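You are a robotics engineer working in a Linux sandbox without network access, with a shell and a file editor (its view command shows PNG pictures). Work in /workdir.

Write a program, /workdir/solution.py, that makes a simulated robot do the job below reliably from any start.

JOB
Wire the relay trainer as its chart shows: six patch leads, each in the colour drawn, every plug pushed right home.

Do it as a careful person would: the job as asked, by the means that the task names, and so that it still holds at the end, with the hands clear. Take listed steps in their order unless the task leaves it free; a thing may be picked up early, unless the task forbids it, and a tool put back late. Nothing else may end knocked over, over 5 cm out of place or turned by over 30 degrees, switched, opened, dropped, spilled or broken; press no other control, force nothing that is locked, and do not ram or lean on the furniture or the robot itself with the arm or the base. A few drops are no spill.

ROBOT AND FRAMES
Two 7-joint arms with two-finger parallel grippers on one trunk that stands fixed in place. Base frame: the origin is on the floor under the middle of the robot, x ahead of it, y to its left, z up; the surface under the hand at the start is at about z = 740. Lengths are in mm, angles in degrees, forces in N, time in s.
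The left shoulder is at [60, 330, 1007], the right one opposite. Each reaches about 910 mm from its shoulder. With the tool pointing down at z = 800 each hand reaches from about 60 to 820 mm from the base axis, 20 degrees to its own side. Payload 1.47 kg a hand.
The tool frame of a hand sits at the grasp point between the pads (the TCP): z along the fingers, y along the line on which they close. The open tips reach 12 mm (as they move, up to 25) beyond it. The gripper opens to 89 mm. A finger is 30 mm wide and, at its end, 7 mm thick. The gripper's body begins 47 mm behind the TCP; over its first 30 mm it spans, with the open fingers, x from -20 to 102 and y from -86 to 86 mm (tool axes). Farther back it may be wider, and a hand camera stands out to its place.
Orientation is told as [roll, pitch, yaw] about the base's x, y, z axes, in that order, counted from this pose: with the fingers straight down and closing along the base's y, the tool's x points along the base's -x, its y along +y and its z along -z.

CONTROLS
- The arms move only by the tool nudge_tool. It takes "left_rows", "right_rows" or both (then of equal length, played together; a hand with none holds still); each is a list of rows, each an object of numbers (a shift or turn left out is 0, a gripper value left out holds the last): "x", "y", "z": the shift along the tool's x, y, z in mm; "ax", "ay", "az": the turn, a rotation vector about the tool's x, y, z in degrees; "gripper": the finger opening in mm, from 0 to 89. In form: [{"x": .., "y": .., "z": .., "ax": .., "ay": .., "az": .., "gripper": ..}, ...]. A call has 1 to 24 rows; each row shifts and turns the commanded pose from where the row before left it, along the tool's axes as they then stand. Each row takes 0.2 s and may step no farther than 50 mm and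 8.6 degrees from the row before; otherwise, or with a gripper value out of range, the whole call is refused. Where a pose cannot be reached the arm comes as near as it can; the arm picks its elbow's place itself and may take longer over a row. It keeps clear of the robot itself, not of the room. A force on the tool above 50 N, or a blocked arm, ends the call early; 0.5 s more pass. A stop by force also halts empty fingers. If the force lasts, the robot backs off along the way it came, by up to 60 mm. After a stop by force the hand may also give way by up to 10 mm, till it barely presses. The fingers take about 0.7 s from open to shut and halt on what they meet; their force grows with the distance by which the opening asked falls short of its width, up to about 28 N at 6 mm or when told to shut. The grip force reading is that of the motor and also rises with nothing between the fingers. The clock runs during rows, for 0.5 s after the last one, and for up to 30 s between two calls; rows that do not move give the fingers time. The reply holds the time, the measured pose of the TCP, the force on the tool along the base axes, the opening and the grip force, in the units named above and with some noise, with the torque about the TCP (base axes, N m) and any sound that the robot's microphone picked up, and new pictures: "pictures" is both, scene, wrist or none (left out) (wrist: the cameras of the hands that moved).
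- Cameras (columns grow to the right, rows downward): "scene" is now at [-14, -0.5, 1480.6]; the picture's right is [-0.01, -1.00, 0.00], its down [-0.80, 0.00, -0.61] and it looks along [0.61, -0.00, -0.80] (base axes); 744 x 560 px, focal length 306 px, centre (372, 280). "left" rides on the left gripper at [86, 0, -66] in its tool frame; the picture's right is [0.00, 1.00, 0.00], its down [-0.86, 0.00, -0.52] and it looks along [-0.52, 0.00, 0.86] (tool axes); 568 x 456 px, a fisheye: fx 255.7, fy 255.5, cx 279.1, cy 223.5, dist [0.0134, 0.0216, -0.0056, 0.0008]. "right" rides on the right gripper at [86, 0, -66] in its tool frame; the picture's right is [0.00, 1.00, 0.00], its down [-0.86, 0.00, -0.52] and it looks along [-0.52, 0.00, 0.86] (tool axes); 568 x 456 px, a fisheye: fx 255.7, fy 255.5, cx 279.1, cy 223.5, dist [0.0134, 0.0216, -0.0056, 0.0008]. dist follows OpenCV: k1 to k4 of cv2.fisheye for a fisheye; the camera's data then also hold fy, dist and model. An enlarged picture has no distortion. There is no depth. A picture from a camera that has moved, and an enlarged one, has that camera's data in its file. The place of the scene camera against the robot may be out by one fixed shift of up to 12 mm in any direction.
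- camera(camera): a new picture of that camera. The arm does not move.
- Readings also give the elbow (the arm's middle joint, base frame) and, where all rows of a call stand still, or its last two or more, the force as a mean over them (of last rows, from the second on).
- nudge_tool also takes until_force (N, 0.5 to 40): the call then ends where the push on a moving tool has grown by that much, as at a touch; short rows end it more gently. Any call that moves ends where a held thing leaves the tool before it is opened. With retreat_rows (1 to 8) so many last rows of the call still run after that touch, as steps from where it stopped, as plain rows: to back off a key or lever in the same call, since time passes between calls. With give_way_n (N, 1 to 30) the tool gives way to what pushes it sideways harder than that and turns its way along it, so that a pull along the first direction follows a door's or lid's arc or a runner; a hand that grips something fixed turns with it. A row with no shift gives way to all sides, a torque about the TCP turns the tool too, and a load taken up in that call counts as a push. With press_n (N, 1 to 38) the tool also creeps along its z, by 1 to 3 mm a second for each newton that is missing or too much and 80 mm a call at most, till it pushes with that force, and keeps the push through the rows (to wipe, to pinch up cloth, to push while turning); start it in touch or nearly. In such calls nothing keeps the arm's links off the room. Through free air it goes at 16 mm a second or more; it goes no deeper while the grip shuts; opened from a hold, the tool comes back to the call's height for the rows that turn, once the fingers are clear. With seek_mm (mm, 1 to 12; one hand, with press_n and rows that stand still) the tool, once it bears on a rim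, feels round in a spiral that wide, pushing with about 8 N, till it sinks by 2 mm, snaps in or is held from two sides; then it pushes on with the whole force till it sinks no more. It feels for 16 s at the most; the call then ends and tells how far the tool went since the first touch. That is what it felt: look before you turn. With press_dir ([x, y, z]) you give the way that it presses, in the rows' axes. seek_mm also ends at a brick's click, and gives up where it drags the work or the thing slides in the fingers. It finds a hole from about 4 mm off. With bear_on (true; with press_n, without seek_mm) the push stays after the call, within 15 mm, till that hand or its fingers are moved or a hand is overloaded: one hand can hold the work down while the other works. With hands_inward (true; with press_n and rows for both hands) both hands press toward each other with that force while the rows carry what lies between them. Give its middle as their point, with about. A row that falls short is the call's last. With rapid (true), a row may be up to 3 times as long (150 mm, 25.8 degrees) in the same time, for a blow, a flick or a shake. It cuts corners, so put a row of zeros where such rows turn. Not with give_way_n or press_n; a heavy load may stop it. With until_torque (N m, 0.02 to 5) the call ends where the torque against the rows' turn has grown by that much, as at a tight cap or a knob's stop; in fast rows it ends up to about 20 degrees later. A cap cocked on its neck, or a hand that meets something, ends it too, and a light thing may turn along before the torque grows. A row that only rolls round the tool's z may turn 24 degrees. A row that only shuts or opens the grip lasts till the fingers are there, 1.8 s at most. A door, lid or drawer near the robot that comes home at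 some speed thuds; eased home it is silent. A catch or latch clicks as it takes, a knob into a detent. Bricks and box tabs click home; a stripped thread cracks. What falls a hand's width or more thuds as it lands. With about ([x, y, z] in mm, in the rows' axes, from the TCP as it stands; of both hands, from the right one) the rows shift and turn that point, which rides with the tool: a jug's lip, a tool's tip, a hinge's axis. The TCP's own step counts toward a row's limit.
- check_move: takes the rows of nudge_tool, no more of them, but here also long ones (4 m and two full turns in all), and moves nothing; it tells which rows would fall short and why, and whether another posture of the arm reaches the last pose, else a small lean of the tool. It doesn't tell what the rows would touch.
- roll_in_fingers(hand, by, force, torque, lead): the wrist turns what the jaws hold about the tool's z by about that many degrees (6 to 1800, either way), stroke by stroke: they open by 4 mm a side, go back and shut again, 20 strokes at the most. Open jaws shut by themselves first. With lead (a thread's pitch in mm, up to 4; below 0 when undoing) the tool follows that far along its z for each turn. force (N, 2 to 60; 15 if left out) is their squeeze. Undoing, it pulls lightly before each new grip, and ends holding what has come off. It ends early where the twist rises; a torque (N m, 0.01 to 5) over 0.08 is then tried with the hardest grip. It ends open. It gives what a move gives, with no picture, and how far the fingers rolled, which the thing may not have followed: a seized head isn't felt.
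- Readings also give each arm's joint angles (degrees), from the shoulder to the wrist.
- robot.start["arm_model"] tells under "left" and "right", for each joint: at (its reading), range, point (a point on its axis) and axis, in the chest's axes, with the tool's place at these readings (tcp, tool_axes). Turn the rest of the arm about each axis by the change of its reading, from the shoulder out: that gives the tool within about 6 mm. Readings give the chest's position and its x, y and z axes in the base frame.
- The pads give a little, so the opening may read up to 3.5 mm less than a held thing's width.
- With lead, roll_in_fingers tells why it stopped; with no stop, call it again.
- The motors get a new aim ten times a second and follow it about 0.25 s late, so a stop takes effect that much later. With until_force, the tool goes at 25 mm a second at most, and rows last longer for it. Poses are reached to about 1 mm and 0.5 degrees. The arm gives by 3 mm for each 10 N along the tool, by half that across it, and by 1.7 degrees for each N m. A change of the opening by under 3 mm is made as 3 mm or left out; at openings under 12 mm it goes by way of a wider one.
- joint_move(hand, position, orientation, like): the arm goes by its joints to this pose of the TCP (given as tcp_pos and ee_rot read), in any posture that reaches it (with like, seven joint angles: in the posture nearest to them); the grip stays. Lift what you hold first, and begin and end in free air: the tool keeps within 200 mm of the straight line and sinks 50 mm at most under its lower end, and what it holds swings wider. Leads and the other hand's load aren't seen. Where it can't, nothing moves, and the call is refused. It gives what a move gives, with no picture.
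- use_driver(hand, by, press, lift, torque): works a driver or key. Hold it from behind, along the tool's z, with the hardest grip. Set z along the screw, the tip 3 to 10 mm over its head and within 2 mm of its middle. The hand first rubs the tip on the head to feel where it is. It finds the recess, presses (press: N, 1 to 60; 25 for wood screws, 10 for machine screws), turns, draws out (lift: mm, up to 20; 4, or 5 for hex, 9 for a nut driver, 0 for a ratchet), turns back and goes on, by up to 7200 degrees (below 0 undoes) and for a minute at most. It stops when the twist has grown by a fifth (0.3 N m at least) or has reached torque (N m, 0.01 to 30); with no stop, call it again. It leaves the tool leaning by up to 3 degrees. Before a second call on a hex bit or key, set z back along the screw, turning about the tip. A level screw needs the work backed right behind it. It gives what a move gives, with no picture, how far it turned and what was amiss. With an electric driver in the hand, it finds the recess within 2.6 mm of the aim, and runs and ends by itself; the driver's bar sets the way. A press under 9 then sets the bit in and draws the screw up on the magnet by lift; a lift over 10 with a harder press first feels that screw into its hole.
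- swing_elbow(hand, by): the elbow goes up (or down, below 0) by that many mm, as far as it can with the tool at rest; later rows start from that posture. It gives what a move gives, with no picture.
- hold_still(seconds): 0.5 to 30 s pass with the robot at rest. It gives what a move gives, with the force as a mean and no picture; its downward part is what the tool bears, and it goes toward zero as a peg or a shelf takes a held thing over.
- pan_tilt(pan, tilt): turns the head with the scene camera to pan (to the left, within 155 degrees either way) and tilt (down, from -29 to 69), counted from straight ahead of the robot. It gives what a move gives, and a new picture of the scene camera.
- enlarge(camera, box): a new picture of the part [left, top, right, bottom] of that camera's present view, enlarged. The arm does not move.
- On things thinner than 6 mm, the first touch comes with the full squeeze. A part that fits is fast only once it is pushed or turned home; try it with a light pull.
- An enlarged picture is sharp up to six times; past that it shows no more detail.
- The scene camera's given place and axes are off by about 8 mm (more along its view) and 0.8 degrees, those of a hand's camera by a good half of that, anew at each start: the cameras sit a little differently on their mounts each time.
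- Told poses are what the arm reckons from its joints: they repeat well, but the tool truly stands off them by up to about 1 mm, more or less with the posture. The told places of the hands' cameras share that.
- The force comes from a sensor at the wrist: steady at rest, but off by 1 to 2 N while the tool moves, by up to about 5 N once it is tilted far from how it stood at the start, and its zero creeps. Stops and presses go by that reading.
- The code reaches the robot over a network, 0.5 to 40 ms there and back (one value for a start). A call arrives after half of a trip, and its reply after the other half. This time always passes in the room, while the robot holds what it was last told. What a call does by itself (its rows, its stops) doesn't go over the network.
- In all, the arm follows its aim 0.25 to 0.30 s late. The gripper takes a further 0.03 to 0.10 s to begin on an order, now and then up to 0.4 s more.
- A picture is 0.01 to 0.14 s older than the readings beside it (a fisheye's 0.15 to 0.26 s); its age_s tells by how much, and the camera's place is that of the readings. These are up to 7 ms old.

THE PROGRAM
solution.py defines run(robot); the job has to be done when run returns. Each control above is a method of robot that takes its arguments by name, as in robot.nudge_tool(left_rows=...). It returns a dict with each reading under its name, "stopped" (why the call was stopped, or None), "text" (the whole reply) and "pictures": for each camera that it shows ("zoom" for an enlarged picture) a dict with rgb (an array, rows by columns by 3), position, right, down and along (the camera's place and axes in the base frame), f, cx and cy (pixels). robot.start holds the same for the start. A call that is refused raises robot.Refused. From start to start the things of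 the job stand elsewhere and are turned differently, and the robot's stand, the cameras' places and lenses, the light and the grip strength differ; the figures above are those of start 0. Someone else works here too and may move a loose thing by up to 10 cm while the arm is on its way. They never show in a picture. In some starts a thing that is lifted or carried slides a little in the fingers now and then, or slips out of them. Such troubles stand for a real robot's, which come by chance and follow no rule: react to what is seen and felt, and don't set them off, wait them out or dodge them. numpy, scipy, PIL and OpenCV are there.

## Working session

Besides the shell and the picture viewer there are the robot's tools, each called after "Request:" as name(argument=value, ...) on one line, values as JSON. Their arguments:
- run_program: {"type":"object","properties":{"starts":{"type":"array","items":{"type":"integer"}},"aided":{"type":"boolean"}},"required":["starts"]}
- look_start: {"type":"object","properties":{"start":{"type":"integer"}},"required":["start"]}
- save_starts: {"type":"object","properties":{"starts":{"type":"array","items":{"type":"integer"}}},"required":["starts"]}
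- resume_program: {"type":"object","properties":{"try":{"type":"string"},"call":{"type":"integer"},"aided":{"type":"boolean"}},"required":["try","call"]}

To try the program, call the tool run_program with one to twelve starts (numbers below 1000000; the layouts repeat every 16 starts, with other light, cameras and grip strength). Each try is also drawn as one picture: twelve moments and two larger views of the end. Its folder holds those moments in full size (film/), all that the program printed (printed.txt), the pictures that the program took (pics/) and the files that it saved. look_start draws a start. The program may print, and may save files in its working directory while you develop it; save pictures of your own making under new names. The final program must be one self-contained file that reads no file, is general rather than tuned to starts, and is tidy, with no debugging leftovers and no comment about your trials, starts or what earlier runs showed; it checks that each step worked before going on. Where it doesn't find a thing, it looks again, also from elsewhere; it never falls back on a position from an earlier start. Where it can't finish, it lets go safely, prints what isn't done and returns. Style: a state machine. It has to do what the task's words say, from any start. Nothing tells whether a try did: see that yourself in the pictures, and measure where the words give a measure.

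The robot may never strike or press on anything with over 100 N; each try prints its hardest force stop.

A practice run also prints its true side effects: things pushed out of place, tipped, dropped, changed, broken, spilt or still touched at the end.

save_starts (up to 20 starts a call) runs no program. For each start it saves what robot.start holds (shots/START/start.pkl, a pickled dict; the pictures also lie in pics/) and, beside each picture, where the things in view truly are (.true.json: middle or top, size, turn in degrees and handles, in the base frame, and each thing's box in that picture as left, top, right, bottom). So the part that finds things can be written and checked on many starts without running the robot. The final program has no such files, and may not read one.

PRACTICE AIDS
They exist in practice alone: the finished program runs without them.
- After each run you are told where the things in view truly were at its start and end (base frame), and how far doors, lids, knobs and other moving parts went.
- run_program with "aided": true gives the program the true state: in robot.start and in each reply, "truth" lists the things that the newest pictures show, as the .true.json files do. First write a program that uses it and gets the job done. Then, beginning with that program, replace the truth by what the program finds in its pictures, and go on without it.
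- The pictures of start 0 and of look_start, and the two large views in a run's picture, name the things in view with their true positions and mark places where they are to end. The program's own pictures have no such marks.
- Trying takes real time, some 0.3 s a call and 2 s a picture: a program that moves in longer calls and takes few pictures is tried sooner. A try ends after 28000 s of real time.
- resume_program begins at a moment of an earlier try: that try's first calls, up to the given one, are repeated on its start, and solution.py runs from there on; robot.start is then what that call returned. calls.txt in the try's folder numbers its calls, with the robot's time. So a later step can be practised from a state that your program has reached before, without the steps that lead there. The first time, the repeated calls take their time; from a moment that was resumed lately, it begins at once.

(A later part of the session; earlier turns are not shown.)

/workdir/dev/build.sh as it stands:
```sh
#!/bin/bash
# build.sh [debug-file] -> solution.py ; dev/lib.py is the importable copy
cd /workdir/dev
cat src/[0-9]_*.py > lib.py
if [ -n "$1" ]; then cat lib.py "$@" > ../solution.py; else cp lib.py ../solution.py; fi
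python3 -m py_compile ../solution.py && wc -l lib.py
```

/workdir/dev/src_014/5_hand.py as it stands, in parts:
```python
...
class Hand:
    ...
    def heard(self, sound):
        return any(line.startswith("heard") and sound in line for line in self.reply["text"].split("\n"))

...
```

Request:
run_program(starts=[100,101,102,103,104,105,106,107,108,109,110,111])

```text
start 100: the program ran to its end; ended at 967 s after 564 calls; force stops 0; side effects: none; picture: runs/032_start100/film.png
truly, at the start (base frame, mm): red patch lead middle [423.0, 270.0, 743.0]; red plug middle [479.0, 160.0, 746.0], turned 78.0 degrees; red plug middle [516.0, 190.0, 746.0], turned 73.0 degrees; red patch lead middle [650.0, -464.0, 743.0]; red plug middle [626.0, -343.0, 746.0], turned 144.0 degrees; red plug middle [674.0, -343.0, 746.0], turned 23.0 degrees; yellow patch lead middle [639.0, 285.0, 743.0]; yellow plug middle [644.0, 158.0, 746.0], turned -178.0 degrees; yellow plug middle [687.0, 176.0, 746.0], turned -176.0 degrees; yellow patch lead middle [744.0, -459.0, 743.0]; yellow plug middle [716.0, -339.0, 746.0], turned 167.0 degrees; yellow plug middle [764.0, -337.0, 746.0], turned 30.0 degrees; blue patch lead middle [706.0, 309.0, 743.0]; blue plug middle [733.0, 190.0, 746.0], turned 27.0 degrees; blue plug middle [776.0, 207.0, 746.0], turned 69.0 degrees; blue patch lead middle [479.0, -445.0, 743.0]
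truly, at the end (base frame, mm): red patch lead middle [636.0, 46.0, 832.0]; red plug middle [627.0, -48.0, 799.0], turned -149.0 degrees; red plug middle [609.0, 55.0, 799.0], turned -18.0 degrees; red patch lead middle [699.0, -52.0, 842.0]; red plug middle [644.0, -148.0, 799.0], turned 17.0 degrees; red plug middle [617.0, 11.0, 799.0], turned 22.0 degrees; yellow patch lead middle [645.0, -129.0, 826.0]; yellow plug middle [637.0, -104.0, 799.0], turned 160.0 degrees; yellow plug middle [566.0, -59.0, 799.0], turned -143.0 degrees; yellow patch lead middle [665.0, -170.0, 828.0]; yellow plug middle [661.0, -242.0, 799.0], turned 21.0 degrees; yellow plug middle [591.0, -202.0, 799.0], turned -51.0 degrees; blue patch lead middle [630.0, -23.0, 857.0]; blue plug middle [548.0, 45.0, 799.0], turned -180.0 degrees; blue plug middle [576.0, -115.0, 799.0], turned -161.0 degrees; blue patch lead middle [613.0, -119.0, 855.0]
home 12 setbacks 1 []

start 101: the program ran to its end; ended at 935 s after 545 calls; force stops 0; side effects: none; picture: runs/032_start101/film.png
truly, at the start (base frame, mm): red patch lead middle [568.0, 240.0, 743.0]; red plug middle [578.0, 117.0, 746.0], turned 55.0 degrees; red plug middle [624.0, 130.0, 746.0], turned 50.0 degrees; red patch lead middle [740.0, -523.0, 743.0]; red plug middle [678.0, -417.0, 746.0], turned 20.0 degrees; red plug middle [723.0, -400.0, 746.0], turned 17.0 degrees; yellow patch lead middle [679.0, 261.0, 743.0]; yellow plug middle [665.0, 138.0, 746.0], turned 147.0 degrees; yellow plug middle [713.0, 142.0, 746.0], turned 103.0 degrees; yellow patch lead middle [786.0, -519.0, 744.0]; yellow plug middle [827.0, -402.0, 746.0], turned 150.0 degrees; yellow plug middle [867.0, -428.0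, 746.0], turned 150.0 degrees; blue patch lead middle [806.0, 238.0, 743.0]; blue plug middle [773.0, 120.0, 746.0], turned 24.0 degrees; blue plug middle [820.0, 116.0, 746.0], turned 110.0 degrees; blue patch lead middle [602.0, -546.0, 743.0]
truly, at the end (base frame, mm): red patch lead middle [719.0, -29.0, 837.0]; red plug middle [655.0, -96.0, 799.0], turned 167.0 degrees; red plug middle [643.0, 9.0, 799.0], turned 41.0 degrees; red patch lead middle [724.0, -97.0, 843.0]; red plug middle [666.0, -196.0, 799.0], turned 25.0 degrees; red plug middle [648.0, -36.0, 799.0], turned 26.0 degrees; yellow patch lead middle [665.0, -67.0, 848.0]; yellow plug middle [661.0, -152.0, 799.0], turned -170.0 degrees; yellow plug middle [593.0, -103.0, 799.0], turned 27.0 degrees; yellow patch lead middle [687.0, -221.0, 831.0]; yellow plug middle [676.0, -291.0, 799.0], turned 22.0 degrees; yellow plug middle [609.0, -247.0, 799.0], turned -53.0 degrees; blue patch lead middle [653.0, -62.0, 865.0]; blue plug middle [599.0, -159.0, 799.0], turned -161.0 degrees; blue plug middle [581.0, 2.0, 799.0], turned -2.0 degrees; blue patch lead middle [653.0, -166.0, 859.0]
home 12 setbacks 1 []

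start 102: the program ran to its end; ended at 943 s after 542 calls; force stops 0; side effects: none; picture: runs/032_start102/film.png
truly, at the start (base frame, mm): red patch lead middle [517.0, 256.0, 743.0]; red plug middle [517.0, 132.0, 746.0], turned 50.0 degrees; red plug middle [564.0, 141.0, 746.0], turned 46.0 degrees; red patch lead middle [638.0, -542.0, 743.0]; red plug middle [642.0, -419.0, 746.0], turned 131.0 degrees; red plug middle [689.0, -430.0, 746.0], turned 10.0 degrees; yellow patch lead middle [617.0, 275.0, 743.0]; yellow plug middle [606.0, 150.0, 746.0], turned 164.0 degrees; yellow plug middle [654.0, 157.0, 746.0], turned 21.0 degrees; yellow patch lead middle [761.0, -524.0, 743.0]; yellow plug middle [731.0, -405.0, 746.0], turned 168.0 degrees; yellow plug middle [778.0, -402.0, 746.0], turned 31.0 degrees; blue patch lead middle [705.0, 235.0, 743.0]; blue plug middle [737.0, 115.0, 746.0], turned 31.0 degrees; blue plug middle [778.0, 139.0, 746.0], turned 99.0 degrees; blue patch lead middle [518.0, -490.0, 743.0]
truly, at the end (base frame, mm): red patch lead middle [733.0, -56.0, 838.0]; red plug middle [663.0, 12.0, 799.0], turned 151.0 degrees; red plug middle [660.0, -92.0, 799.0], turned -179.0 degrees; red patch lead middle [730.0, -105.0, 844.0]; red plug middle [658.0, -193.0, 799.0], turned 13.0 degrees; red plug middle [662.0, -32.0, 799.0], turned 26.0 degrees; yellow patch lead middle [643.0, -182.0, 825.0]; yellow plug middle [659.0, -149.0, 799.0], turned 144.0 degrees; yellow plug middle [598.0, -91.0, 799.0], turned -164.0 degrees; yellow patch lead middle [640.0, -224.0, 851.0]; yellow plug middle [656.0, -289.0, 799.0], turned 6.0 degrees; yellow plug middle [595.0, -236.0, 799.0], turned 9.0 degrees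; blue patch lead middle [641.0, -87.0, 832.0]; blue plug middle [601.0, 14.0, 799.0], turned 164.0 degrees; blue plug middle [597.0, -148.0, 799.0], turned -131.0 degrees; blue patch lead middle [650.0, -162.0, 859.0]
home 12 setbacks 0 []

start 103: the program ran to its end; ended at 1046 s after 582 calls; force stops 0; side effects: none; picture: runs/032_start103/film.png
truly, at the start (base frame, mm): red patch lead middle [529.0, 407.0, 743.0]; red plug middle [503.0, 286.0, 746.0], turned 39.0 degrees; red plug middle [551.0, 286.0, 746.0], turned 34.0 degrees; red patch lead middle [675.0, -392.0, 743.0]; red plug middle [632.0, -275.0, 746.0], turned 22.0 degrees; red plug middle [672.0, -271.0, 746.0], turned 15.0 degrees; yellow patch lead middle [684.0, 398.0, 743.0]; yellow plug middle [643.0, 282.0, 746.0], turned 108.0 degrees; yellow plug middle [690.0, 275.0, 746.0], turned 152.0 degrees; yellow patch lead middle [757.0, -372.0, 743.0]; yellow plug middle [729.0, -254.0, 746.0], turned 178.0 degrees; yellow plug middle [776.0, -249.0, 746.0], turned 170.0 degrees; blue patch lead middle [767.0, 391.0, 743.0]; blue plug middle [785.0, 269.0, 746.0], turned 166.0 degrees; blue plug middle [830.0, 287.0, 746.0], turned 152.0 degrees; blue patch lead middle [528.0, -392.0, 743.0]
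truly, at the end (base frame, mm): red patch lead middle [626.0, 73.0, 830.0]; red plug middle [563.0, 156.0, 799.0], turned 173.0 degrees; red plug middle [585.0, 53.0, 799.0], turned -159.0 degrees; red patch lead middle [656.0, 56.0, 843.0]; red plug middle [606.0, -46.0, 799.0], turned 29.0 degrees; red plug middle [573.0, 112.0, 799.0], turned 29.0 degrees; yellow patch lead middle [590.0, -38.0, 826.0]; yellow plug middle [597.0, -3.0, 799.0], turned 158.0 degrees; yellow plug middle [524.0, 40.0, 799.0], turned -143.0 degrees; yellow patch lead middle [591.0, -85.0, 857.0]; yellow plug middle [626.0, -140.0, 799.0], turned 23.0 degrees; yellow plug middle [554.0, -102.0, 799.0], turned 21.0 degrees; blue patch lead middle [587.0, 71.0, 861.0]; blue plug middle [503.0, 143.0, 799.0], turned -169.0 degrees; blue plug middle [536.0, -15.0, 799.0], turned 176.0 degrees; blue patch lead middle [590.0, -17.0, 861.0]
home 12 setbacks 1 []

start 104: the program ran to its end; ended at 988 s after 568 calls; force stops 0; side effects: none; picture: runs/032_start104/film.png
truly, at the start (base frame, mm): red patch lead middle [595.0, 397.0, 743.0]; red plug middle [516.0, 301.0, 746.0], turned -20.0 degrees; red plug middle [560.0, 279.0, 747.0], turned -171.0 degrees; red patch lead middle [672.0, -375.0, 743.0]; red plug middle [626.0, -260.0, 746.0], turned 159.0 degrees; red plug middle [673.0, -251.0, 746.0], turned 29.0 degrees; yellow patch lead middle [630.0, 387.0, 743.0]; yellow plug middle [603.0, 271.0, 746.0], turned 6.0 degrees; yellow plug middle [654.0, 262.0, 746.0], turned 2.0 degrees; yellow patch lead middle [751.0, -401.0, 743.0]; yellow plug middle [740.0, -278.0, 746.0], turned 153.0 degrees; yellow plug middle [787.0, -283.0, 746.0],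 turned 21.0 degrees; blue patch lead middle [744.0, 406.0, 743.0]; blue plug middle [727.0, 284.0, 746.0], turned 31.0 degrees; blue plug middle [774.0, 287.0, 746.0], turned 118.0 degrees; blue patch lead middle [545.0, -354.0, 743.0]
truly, at the end (base frame, mm): red patch lead middle [641.0, 69.0, 830.0]; red plug middle [600.0, 164.0, 799.0], turned 163.0 degrees; red plug middle [597.0, 59.0, 799.0], turned -159.0 degrees; red patch lead middle [667.0, 45.0, 850.0]; red plug middle [596.0, -42.0, 799.0], turned 14.0 degrees; red plug middle [599.0, 119.0, 799.0], turned -5.0 degrees; yellow patch lead middle [602.0, -16.0, 826.0]; yellow plug middle [596.0, 2.0, 799.0], turned -28.0 degrees; yellow plug middle [536.0, 60.0, 799.0], turned -156.0 degrees; yellow patch lead middle [602.0, -148.0, 809.0]; yellow plug middle [594.0, -138.0, 799.0], turned -2.0 degrees; yellow plug middle [533.0, -85.0, 799.0], turned -172.0 degrees; blue patch lead middle [570.0, 109.0, 830.0]; blue plug middle [534.0, 3.0, 799.0], turned -178.0 degrees; blue plug middle [537.0, 165.0, 799.0], turned 29.0 degrees; blue patch lead middle [590.0, -12.0, 851.0]
home 12 setbacks 1 []

start 105: the program ran to its end; ended at 1063 s after 617 calls; force stops 0; side effects: none; picture: runs/032_start105/film.png
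truly, at the start (base frame, mm): red patch lead middle [549.0, 305.0, 743.0]; red plug middle [559.0, 182.0, 746.0], turned 55.0 degrees; red plug middle [605.0, 195.0, 746.0], turned 51.0 degrees; red patch lead middle [703.0, -448.0, 743.0]; red plug middle [678.0, -335.0, 746.0], turned 179.0 degrees; red plug middle [725.0, -320.0, 746.0], turned -179.0 degrees; yellow patch lead middle [741.0, 314.0, 743.0]; yellow plug middle [678.0, 208.0, 746.0], turned 123.0 degrees; yellow plug middle [723.0, 192.0, 746.0], turned 80.0 degrees; yellow patch lead middle [855.0, -421.0, 743.0]; yellow plug middle [784.0, -320.0, 746.0], turned -171.0 degrees; yellow plug middle [828.0, -301.0, 746.0], turned 52.0 degrees; blue patch lead middle [855.0, 291.0, 743.0]; blue plug middle [826.0, 171.0, 746.0], turned 26.0 degrees; blue plug middle [874.0, 169.0, 746.0], turned 113.0 degrees; blue patch lead middle [643.0, -476.0, 743.0]
truly, at the end (base frame, mm): red patch lead middle [687.0, -27.0, 829.0]; red plug middle [636.0, 66.0, 799.0], turned 170.0 degrees; red plug middle [646.0, -38.0, 799.0], turned -169.0 degrees; red patch lead middle [713.0, -43.0, 856.0]; red plug middle [641.0, 21.0, 799.0], turned -158.0 degrees; red plug middle [656.0, -139.0, 799.0], turned 5.0 degrees; yellow patch lead middle [642.0, -128.0, 826.0]; yellow plug middle [652.0, -95.0, 799.0], turned 156.0 degrees; yellow plug middle [585.0, -44.0, 799.0], turned -163.0 degrees; yellow patch lead middle [662.0, -206.0, 835.0]; yellow plug middle [665.0, -235.0, 799.0], turned 4.0 degrees; yellow plug middle [598.0, -189.0, 799.0], turned -151.0 degrees; blue patch lead middle [591.0, -48.0, 824.0]; blue plug middle [575.0, 60.0, 799.0], turned 135.0 degrees; blue plug middle [590.0, -101.0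, 799.0], turned -161.0 degrees; blue patch lead middle [645.0, -112.0, 851.0]
home 12 setbacks 3 []

start 106: the program ran to its end; ended at 996 s after 563 calls; force stops 0; side effects: none; picture: runs/032_start106/film.png
truly, at the start (base frame, mm): red patch lead middle [428.0, 263.0, 743.0]; red plug middle [413.0, 141.0, 746.0], turned 44.0 degrees; red plug middle [461.0, 144.0, 746.0], turned 39.0 degrees; red patch lead middle [652.0, -411.0, 743.0]; red plug middle [627.0, -290.0, 746.0], turned 145.0 degrees; red plug middle [675.0, -290.0, 746.0], turned 23.0 degrees; yellow patch lead middle [705.0, 318.0, 743.0]; yellow plug middle [631.0, 219.0, 746.0], turned 118.0 degrees; yellow plug middle [675.0, 199.0, 746.0], turned 74.0 degrees; yellow patch lead middle [787.0, -397.0, 743.0]; yellow plug middle [727.0, -290.0, 746.0], turned -177.0 degrees; yellow plug middle [773.0, -275.0, 746.0], turned 45.0 degrees; blue patch lead middle [804.0, 311.0, 743.0]; blue plug middle [766.0, 194.0, 746.0], turned 21.0 degrees; blue plug middle [814.0, 188.0, 746.0], turned 108.0 degrees; blue patch lead middle [472.0, -402.0, 743.0]
truly, at the end (base frame, mm): red patch lead middle [683.0, 67.0, 841.0]; red plug middle [612.0, -5.0, 799.0], turned -158.0 degrees; red plug middle [620.0, 99.0, 799.0], turned 4.0 degrees; red patch lead middle [680.0, -32.0, 835.0]; red plug middle [604.0, -106.0, 799.0], turned 10.0 degrees; red plug middle [617.0, 55.0, 799.0], turned -25.0 degrees; yellow patch lead middle [598.0, -92.0, 827.0]; yellow plug middle [608.0, -62.0, 799.0], turned 147.0 degrees; yellow plug middle [550.0, 0.0, 799.0], turned -160.0 degrees; yellow patch lead middle [585.0, -132.0, 850.0]; yellow plug middle [596.0,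 -202.0, 799.0], turned 8.0 degrees; yellow plug middle [539.0, -145.0, 799.0], turned -10.0 degrees; blue patch lead middle [585.0, 6.0, 858.0]; blue plug middle [559.0, 104.0, 799.0], turned 162.0 degrees; blue plug middle [546.0, -57.0, 799.0], turned -120.0 degrees; blue patch lead middle [590.0, -70.0, 873.0]
home 12 setbacks 0 []

start 107: the program ran to its end; ended at 991 s after 557 calls; force stops 0; side effects: none; picture: runs/032_start107/film.png
truly, at the start (base frame, mm): red patch lead middle [621.0, 228.0, 743.0]; red plug middle [560.0, 120.0, 746.0], turned 21.0 degrees; red plug middle [606.0, 105.0, 746.0], turned 17.0 degrees; red patch lead middle [721.0, -507.0, 743.0]; red plug middle [698.0, -385.0, 746.0], turned 144.0 degrees; red plug middle [746.0, -386.0, 746.0], turned 22.0 degrees; yellow patch lead middle [725.0, 232.0, 744.0]; yellow plug middle [666.0, 122.0, 746.0], turned 156.0 degrees; yellow plug middle [708.0, 112.0, 746.0], turned 162.0 degrees; yellow patch lead middle [823.0, -499.0, 743.0]; yellow plug middle [802.0, -378.0, 746.0], turned 164.0 degrees; yellow plug middle [850.0, -379.0, 746.0], turned 27.0 degrees; blue patch lead middle [786.0, 220.0, 743.0]; blue plug middle [753.0, 102.0, 746.0], turned -2.0 degrees; blue plug middle [802.0, 97.0, 746.0], turned 92.0 degrees; blue patch lead middle [551.0, -498.0, 743.0]
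truly, at the end (base frame, mm): red patch lead middle [708.0, -37.0, 835.0]; red plug middle [642.0, -99.0, 799.0], turned 148.0 degrees; red plug middle [634.0, 6.0, 799.0], turned 3.0 degrees; red patch lead middle [712.0, -106.0, 840.0]; red plug middle [649.0, -200.0, 799.0], turned 18.0 degrees; red plug middle [638.0, -39.0, 799.0], turned 19.0 degrees; yellow patch lead middle [630.0, -190.0, 825.0]; yellow plug middle [646.0, -156.0, 799.0], turned 142.0 degrees; yellow plug middle [580.0, -103.0, 799.0], turned -154.0 degrees; yellow patch lead middle [681.0, -225.0, 851.0]; yellow plug middle [656.0, -295.0, 799.0], turned 8.0 degrees; yellow plug middle [590.0, -248.0, 799.0], turned 26.0 degrees; blue patch lead middle [621.0, -53.0, 829.0]; blue plug middle [584.0, -160.0, 799.0], turned -167.0 degrees; blue plug middle [573.0, 2.0, 799.0], turned -5.0 degrees; blue patch lead middle [639.0, -170.0, 852.0]
home 12 setbacks 0 []

start 108: the program ran to its end; ended at 996 s after 571 calls; force stops 0; side effects: none; picture: runs/032_start108/film.png
truly, at the start (base frame, mm): red patch lead middle [526.0, 399.0, 743.0]; red plug middle [538.0, 276.0, 746.0], turned 57.0 degrees; red plug middle [584.0, 290.0, 746.0], turned 52.0 degrees; red patch lead middle [628.0, -378.0, 743.0]; red plug middle [632.0, -255.0, 746.0], turned 131.0 degrees; red plug middle [679.0, -266.0, 746.0], turned 9.0 degrees; yellow patch lead middle [653.0, 388.0, 743.0]; yellow plug middle [645.0, 264.0, 746.0], turned 150.0 degrees; yellow plug middle [693.0, 271.0, 746.0], turned 106.0 degrees; yellow patch lead middle [743.0, -383.0, 743.0]; yellow plug middle [727.0, -261.0, 746.0], turned 162.0 degrees; yellow plug middle [774.0, -264.0, 746.0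], turned 24.0 degrees; blue patch lead middle [814.0, 357.0, 743.0]; blue plug middle [767.0, 243.0, 746.0], turned 17.0 degrees; blue plug middle [814.0, 233.0, 746.0], turned 104.0 degrees; blue patch lead middle [512.0, -380.0, 743.0]
truly, at the end (base frame, mm): red patch lead middle [632.0, 76.0, 830.0]; red plug middle [585.0, 165.0, 799.0], turned 175.0 degrees; red plug middle [589.0, 60.0, 799.0], turned -174.0 degrees; red patch lead middle [659.0, 49.0, 847.0]; red plug middle [593.0, -41.0, 799.0], turned 17.0 degrees; red plug middle [587.0, 120.0, 799.0], turned 22.0 degrees; yellow patch lead middle [589.0, -26.0, 826.0]; yellow plug middle [591.0, 3.0, 799.0], turned 160.0 degrees; yellow plug middle [527.0, 58.0, 799.0], turned -150.0 degrees; yellow patch lead middle [617.0, -60.0, 853.0]; yellow plug middle [597.0, -137.0, 799.0], turned 22.0 degrees; yellow plug middle [533.0, -87.0, 799.0], turned 19.0 degrees; blue patch lead middle [593.0, 80.0, 864.0]; blue plug middle [523.0, 163.0, 799.0], turned -171.0 degrees; blue plug middle [529.0, 1.0, 799.0], turned 160.0 degrees; blue patch lead middle [529.0, -29.0, 831.0]
home 12 setbacks 0 []

start 109: the program ran to its end; ended at 981 s after 561 calls; force stops 1, the hardest at 50 N; side effects: none; picture: runs/032_start109/film.png
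truly, at the start (base frame, mm): red patch lead middle [627.0, 360.0, 743.0]; red plug middle [586.0, 243.0, 746.0], turned 31.0 degrees; red plug middle [634.0, 237.0, 746.0], turned 27.0 degrees; red patch lead middle [727.0, -454.0, 743.0]; red plug middle [677.0, -334.0, 746.0], turned 180.0 degrees; red plug middle [722.0, -339.0, 747.0], turned -53.0 degrees; yellow patch lead middle [719.0, 331.0, 743.0]; yellow plug middle [694.0, 210.0, 746.0], turned 173.0 degrees; yellow plug middle [740.0, 210.0, 747.0], turned -177.0 degrees; yellow patch lead middle [779.0, -417.0, 743.0]; yellow plug middle [771.0, -295.0, 746.0], turned 165.0 degrees; yellow plug middle [819.0, -300.0, 746.0], turned 168.0 degrees; blue patch lead middle [771.0, 347.0, 743.0]; blue plug middle [782.0, 227.0, 746.0], turned 23.0 degrees; blue plug middle [829.0, 236.0, 746.0], turned 16.0 degrees; blue patch lead middle [589.0, -418.0, 743.0]
truly, at the end (base frame, mm): red patch lead middle [673.0, 15.0, 829.0]; red plug middle [620.0, 109.0, 799.0], turned 168.0 degrees; red plug middle [633.0, 4.0, 799.0], turned -168.0 degrees; red patch lead middle [704.0, 1.0, 847.0]; red plug middle [645.0, -96.0, 799.0], turned 21.0 degrees; red plug middle [626.0, 64.0, 799.0], turned 18.0 degrees; yellow patch lead middle [641.0, -81.0, 825.0]; yellow plug middle [640.0, -52.0, 799.0], turned 155.0 degrees; yellow plug middle [571.0, -3.0, 799.0], turned -146.0 degrees; yellow patch lead middle [646.0, -134.0, 835.0]; yellow plug middle [657.0, -191.0, 799.0], turned 22.0 degrees; yellow plug middle [589.0, -147.0, 799.0], turned -33.0 degrees; blue patch lead middle [609.0, 7.0, 851.0]; blue plug middle [559.0, 101.0, 799.0], turned -179.0 degrees; blue plug middle [578.0, -60.0, 799.0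], turned -113.0 degrees; blue patch lead middle [580.0, -88.0, 831.0]
home 12 setbacks 2 []

start 110: the program ran to its end; ended at 975 s after 553 calls; force stops 0; side effects: none; picture: runs/032_start110/film.png
truly, at the start (base frame, mm): red patch lead middle [574.0, 221.0, 743.0]; red plug middle [516.0, 112.0, 746.0], turned 23.0 degrees; red plug middle [562.0, 98.0, 746.0], turned 18.0 degrees; red patch lead middle [698.0, -549.0, 745.0]; red plug middle [637.0, -449.0, 746.0], turned -165.0 degrees; red plug middle [680.0, -422.0, 747.0], turned 13.0 degrees; yellow patch lead middle [662.0, 256.0, 743.0]; yellow plug middle [644.0, 134.0, 746.0], turned 146.0 degrees; yellow plug middle [692.0, 137.0, 746.0], turned 102.0 degrees; yellow patch lead middle [738.0, -552.0, 743.0]; yellow plug middle [746.0, -427.0, 746.0], turned 168.0 degrees; yellow plug middle [790.0, -444.0, 746.0], turned -7.0 degrees; blue patch lead middle [756.0, 241.0, 743.0]; blue plug middle [726.0, 122.0, 746.0], turned 25.0 degrees; blue plug middle [773.0, 119.0, 746.0], turned 112.0 degrees; blue patch lead middle [562.0, -507.0, 743.0]
truly, at the end (base frame, mm): red patch lead middle [632.0, -92.0, 828.0]; red plug middle [590.0, 4.0, 799.0], turned 166.0 degrees; red plug middle [585.0, -101.0, 799.0], turned -175.0 degrees; red patch lead middle [626.0, -131.0, 838.0]; red plug middle [580.0, -202.0, 799.0], turned 5.0 degrees; red plug middle [588.0, -41.0, 799.0], turned -73.0 degrees; yellow patch lead middle [602.0, -81.0, 867.0]; yellow plug middle [582.0, -158.0, 799.0], turned -161.0 degrees; yellow plug middle [523.0, -98.0, 799.0], turned -9.0 degrees; yellow patch lead middle [583.0, -314.0, 811.0]; yellow plug middle [576.0, -298.0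, 799.0], turned -18.0 degrees; yellow plug middle [516.0, -243.0, 799.0], turned -161.0 degrees; blue patch lead middle [587.0, -63.0, 863.0]; blue plug middle [520.0, -155.0, 799.0], turned -178.0 degrees; blue plug middle [528.0, 7.0, 799.0], turned 5.0 degrees; blue patch lead middle [515.0, -168.0, 883.0]
home 12 setbacks 0 []

start 111: the program ran to its end; ended at 1004 s after 562 calls; force stops 0; side effects: none; picture: runs/032_start111/film.png
truly, at the start (base frame, mm): red patch lead middle [501.0, 362.0, 743.0]; red plug middle [521.0, 240.0, 746.0], turned 60.0 degrees; red plug middle [566.0, 257.0, 746.0], turned 55.0 degrees; red patch lead middle [637.0, -415.0, 743.0]; red plug middle [626.0, -292.0, 746.0], turned 138.0 degrees; red plug middle [674.0, -297.0, 746.0], turned 17.0 degrees; yellow patch lead middle [683.0, 358.0, 743.0]; yellow plug middle [643.0, 241.0, 746.0], turned 135.0 degrees; yellow plug middle [691.0, 234.0, 746.0], turned 91.0 degrees; yellow patch lead middle [737.0, -406.0, 743.0]; yellow plug middle [716.0, -285.0, 746.0], turned 164.0 degrees; yellow plug middle [764.0, -286.0, 746.0], turned 27.0 degrees; blue patch lead middle [777.0, 333.0, 743.0]; blue plug middle [759.0, 211.0, 746.0], turned 31.0 degrees; blue plug middle [807.0, 213.0, 746.0], turned 118.0 degrees; blue patch lead middle [545.0, -445.0, 743.0]
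truly, at the end (base frame, mm): red patch lead middle [637.0, 2.0, 831.0]; red plug middle [600.0, 98.0, 799.0], turned 158.0 degrees; red plug middle [593.0, -6.0, 799.0], turned -177.0 degrees; red patch lead middle [661.0, -25.0, 847.0]; red plug middle [586.0, -107.0, 799.0], turned 8.0 degrees; red plug middle [597.0, 53.0, 799.0], turned -11.0 degrees; yellow patch lead middle [581.0, -93.0, 826.0]; yellow plug middle [589.0, -63.0, 799.0], turned 150.0 degrees; yellow plug middle [531.0, -2.0, 799.0], turned -159.0 degrees; yellow patch lead middle [586.0, -215.0, 809.0]; yellow plug middle [579.0, -203.0, 799.0], turned -8.0 degrees; yellow plug middle [521.0, -147.0, 799.0], turned -171.0 degrees; blue patch lead middle [569.0, 46.0, 827.0]; blue plug middle [527.0, -59.0, 799.0], turned -173.0 degrees; blue plug middle [538.0, 103.0, 799.0], turned 43.0 degrees; blue patch lead middle [580.0, -75.0, 855.0]
home 12 setbacks 0 []
```

```bash
cd /workdir; grep -h 'loops' runs/032_*/log.txt | awk '{print $2}' | sort | uniq -c; grep '!! setback' runs/032_*/log.txt | sed 's/runs.032_//; s/.log.txt//' ; for s in runs/032_*; do echo $s snaps $(grep -c "heard.*snap" $s/log.txt) pops $(grep -c "heard.*pop" $s/log.txt) thuds $(grep -c "heard.*thud" $s/log.txt) $(grep standing $s/log.txt | tail -12 | grep -o '\[[-0-9.na]*, [01].0\]' | tr -d '[]' | cut -d, -f1 | tr '\n' ' '); done; cat dev/e44.py
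```

```text
    274 1
    124 2
     58 3
     38 4
      4 5
      2 6
      4 NONE
start100:  !! setback 0 the plug or the trainer does not keep its place
start101:  !! setback 0 a yellow plug does not lie still
start103:  !! setback 0 a blue plug cannot be taken well
start104:  !! setback 0 a yellow plug does not lie still
start105:  !! setback 0 a yellow plug cannot be taken well
start105:  !! setback 0 a blue plug cannot be taken well
start105:  !! setback 0 a blue plug does not lie still
start109:  !! setback 0 a yellow plug does not lie still
start109:  !! setback 0 a blue plug does not lie still
runs/032_start100 snaps 12 pops 0 thuds 0 -1.34 -1.38 -1.82 -1.34 -0.48 -0.87 nan -1.06 -1.19 -1.38 -1.52 -1.45
runs/032_start101 snaps 12 pops 0 thuds 0 -1.1 -0.94 -1.16 -1.13 nan -1.23 -1.37 -1.08 -1.41 -1.23 -1.79 -1.5
runs/032_start102 snaps 12 pops 0 thuds 0 -1.24 -1.2 nan -1.31 -1.32 -1.27 nan -1.5 -1.49 -1.32 -1.62 -1.33
runs/032_start103 snaps 12 pops 0 thuds 0 -1.3 -2.87 nan -1.19 -1.11 -1.3 nan -1.16 -1.39 -1.33 -1.42 -1.84
runs/032_start104 snaps 12 pops 0 thuds 0 -2.26 -1.25 -1.16 -1.21 -1.19 -1.43 nan -1.08 -1.53 -1.51 -1.52 -1.5
runs/032_start105 snaps 12 pops 0 thuds 0 -1.24 -1.51 -1.22 -1.33 -1.24 -1.09 -1.88 -1.31 -1.21 -1.29 -1.4 -1.6
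runs/032_start106 snaps 12 pops 0 thuds 0 -1.05 nan nan -1.27 -1.24 -1.15 -1.15 -1.1 -1.3 -1.48 -1.41 -1.46
runs/032_start107 snaps 12 pops 0 thuds 0 nan -1.37 -1.4 -1.36 -1.43 -1.12 -0.83 -1.46 -1.21 -1.53 -1.26 -1.44
runs/032_start108 snaps 12 pops 0 thuds 0 nan -1.46 -1.25 -1.21 nan -1.4 nan nan -1.41 -1.45 -1.89 -1.57
runs/032_start109 snaps 12 pops 0 thuds 0 nan nan -1.06 -1.23 -1.14 -1.55 nan nan -1.58 -2.01 -1.57 -1.8
runs/032_start110 snaps 12 pops 0 thuds 0 -1.01 -2.86 -1.25 -1.28 nan -1.06 nan -0.93 -1.4 -1.11 -1.37 -1.42
runs/032_start111 snaps 12 pops 0 thuds 0 -1.22 nan -1.21 -1.1 -1.14 -1.01 nan -0.81 -1.21 -1.19 -1.27 -1.37
from dbg import *
import re
ims=[]
for d in sorted(glob.glob('/workdir/runs/02[23]_*')):
    r=os.path.basename(d)
    f=sorted(glob.glob(d+'/p*_inspect.pkl'))[-1]
    s=Snap(f); v=s.view
    p=s.bench.panel.out([-50,70,15]); size=320
    c=v.project(p); k=size/2/(150*v.pixels_per_mm(p))
    im=cv2.warpAffine(v.rgb,np.c_[k*np.eye(2),size/2-k*c],(size,size),flags=cv2.INTER_AREA)[...,::-1].copy()
    cv2.putText(im,r,(3,14),0,.5,(0,255,0),1); ims.append(im)
sheet(ims,6)
```

```bash
cd /workdir; grep -B2 -A4 'NONE' runs/032_*/log.txt | sed 's/runs.032_//; s/.log.txt//' | cut -c1-170; cd dev; sed "s/02\[23\]_/032_/; s/\[-50,70,15\]/[-30,0,15]/; s/size=320/size=440/; s/(150\*/(215*/; s/sheet(ims,6)/sheet([i[70:370] for i in ims],3)/; s/(3,14)/(3,84)/" e44.py > e54.py; python e54.py
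```

```text
start107-> choose 
start107-> find_plug ('blue', '-2', 'mid[ 409.3 -159.4  746.4] az144 el0')
start107:   loops NONE [] cpu0.1
start107:   loops NONE [] cpu0.1
start107:   loops NONE [] cpu0.1
start107-   #512 joint r t919 [454.5, -269.8, 919.4] F[0.0, -1.0, -0.5] w24.0   [-13, -12, -6, 158, -87, -28, 38] 0  
start107-   #513 joint r t921 [410.9, -233.5, 931.2] F[-0.4, -1.2, -0.2] w24.0   [39, -43, -38, 170, -51, 16, 23] 2  
start107-   #514 joint r t923 [326.6, -163.5, 955.4] F[-0.4, -0.9, -0.7] w24.0   [21, -48, 18, 163, 1, 45, 36] 0  
start107-> reach_plug ('blue', '-2', 'mid[ 431.6 -142.4  746.4] az147 el0')
--
start110-> choose 
start110-> inspect 
start110:   loops NONE [] cpu0.4
start110-   #549 joint r t970 [347.8, -349.8, 959.7] F[0.6, 1.3, -0.4] w24.0   [39, -47, -12, 162, 128, -39, -88] 1  
start110-   #550 joint r t973 [398.6, -433.4, 952.3] F[0.7, 1.5, -0.2] w24.0   [-14, -42, -7, 166, 9, 29, -11] 0  
start110-   #551 joint r t975 [379.9, -600.9, 1000.2] F[0.6, 1.6, -0.5] w24.0   [-40, -11, -1, 123, 0, 68, -40] 1  
start110-   standing red [591.4   3.1 768.8] [-1.01, 1.0]
```

View /workdir/v/m.png

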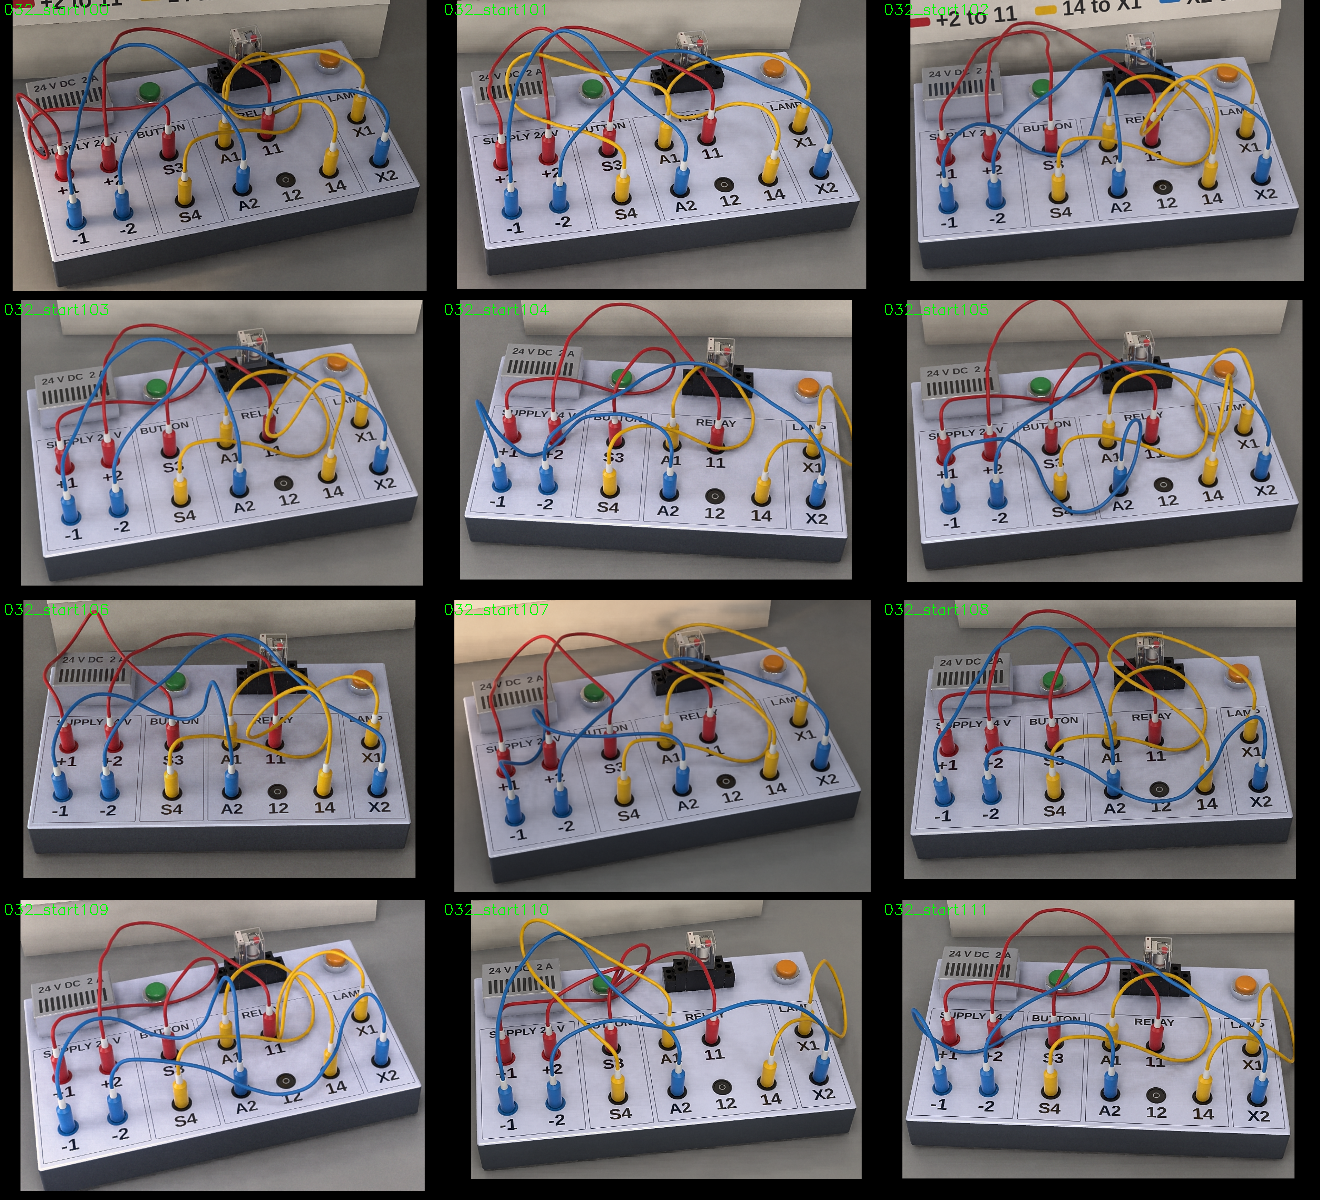

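```bash
cd /workdir/dev; cp -r src src_032; ./build.sh; cd ..; cmp solution.py dev/lib.py && echo clean; awk 'length>120' solution.py | wc -l; grep -n 'print(\|open(\|pickle\|truth\|import ' solution.py; grep -n -i 'start [0-9]\|trial\|earlier\|debug\|TODO' solution.py; python - <<'E'
import ast,re,collections
s=open('/workdir/solution.py').read(); t=ast.parse(s)
names=[n.name for n in ast.walk(t) if isinstance(n,(ast.FunctionDef,ast.ClassDef))]+[x.id for n in t.body if isinstance(n,ast.Assign) for y in n.targets for x in ast.walk(y) if isinstance(x,ast.Name)]
print('unused',[n for n in names if len(re.findall(r'\b'+n+r'\b',s))<2 and not n.startswith('__')])
E
md5sum solution.py
```

```text
2160 lib.py
clean
0
7:import itertools
8:from dataclasses import dataclass
9:from functools import cached_property
11:import cv2
12:import numpy as np
13:from scipy.optimize import least_squares
14:from scipy.sparse import coo_matrix
15:from scipy.sparse.csgraph import dijkstra
16:from scipy.spatial.transform import Rotation
1495:                print(f"{'Put off' if state else 'Not done'}: {reason}.")
2150:                print(f"Not done: {reason}.")
2153:            print("Not done: no lead is plugged in.")
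2156:                print(f"Not done: the {colour} lead from {ends[0]} to {ends[1]}.")
604:    """The rods, without those that repeat an earlier one."""
unused []
22d0a7407602f26c26d949ad4acd2e61  solution.py
```

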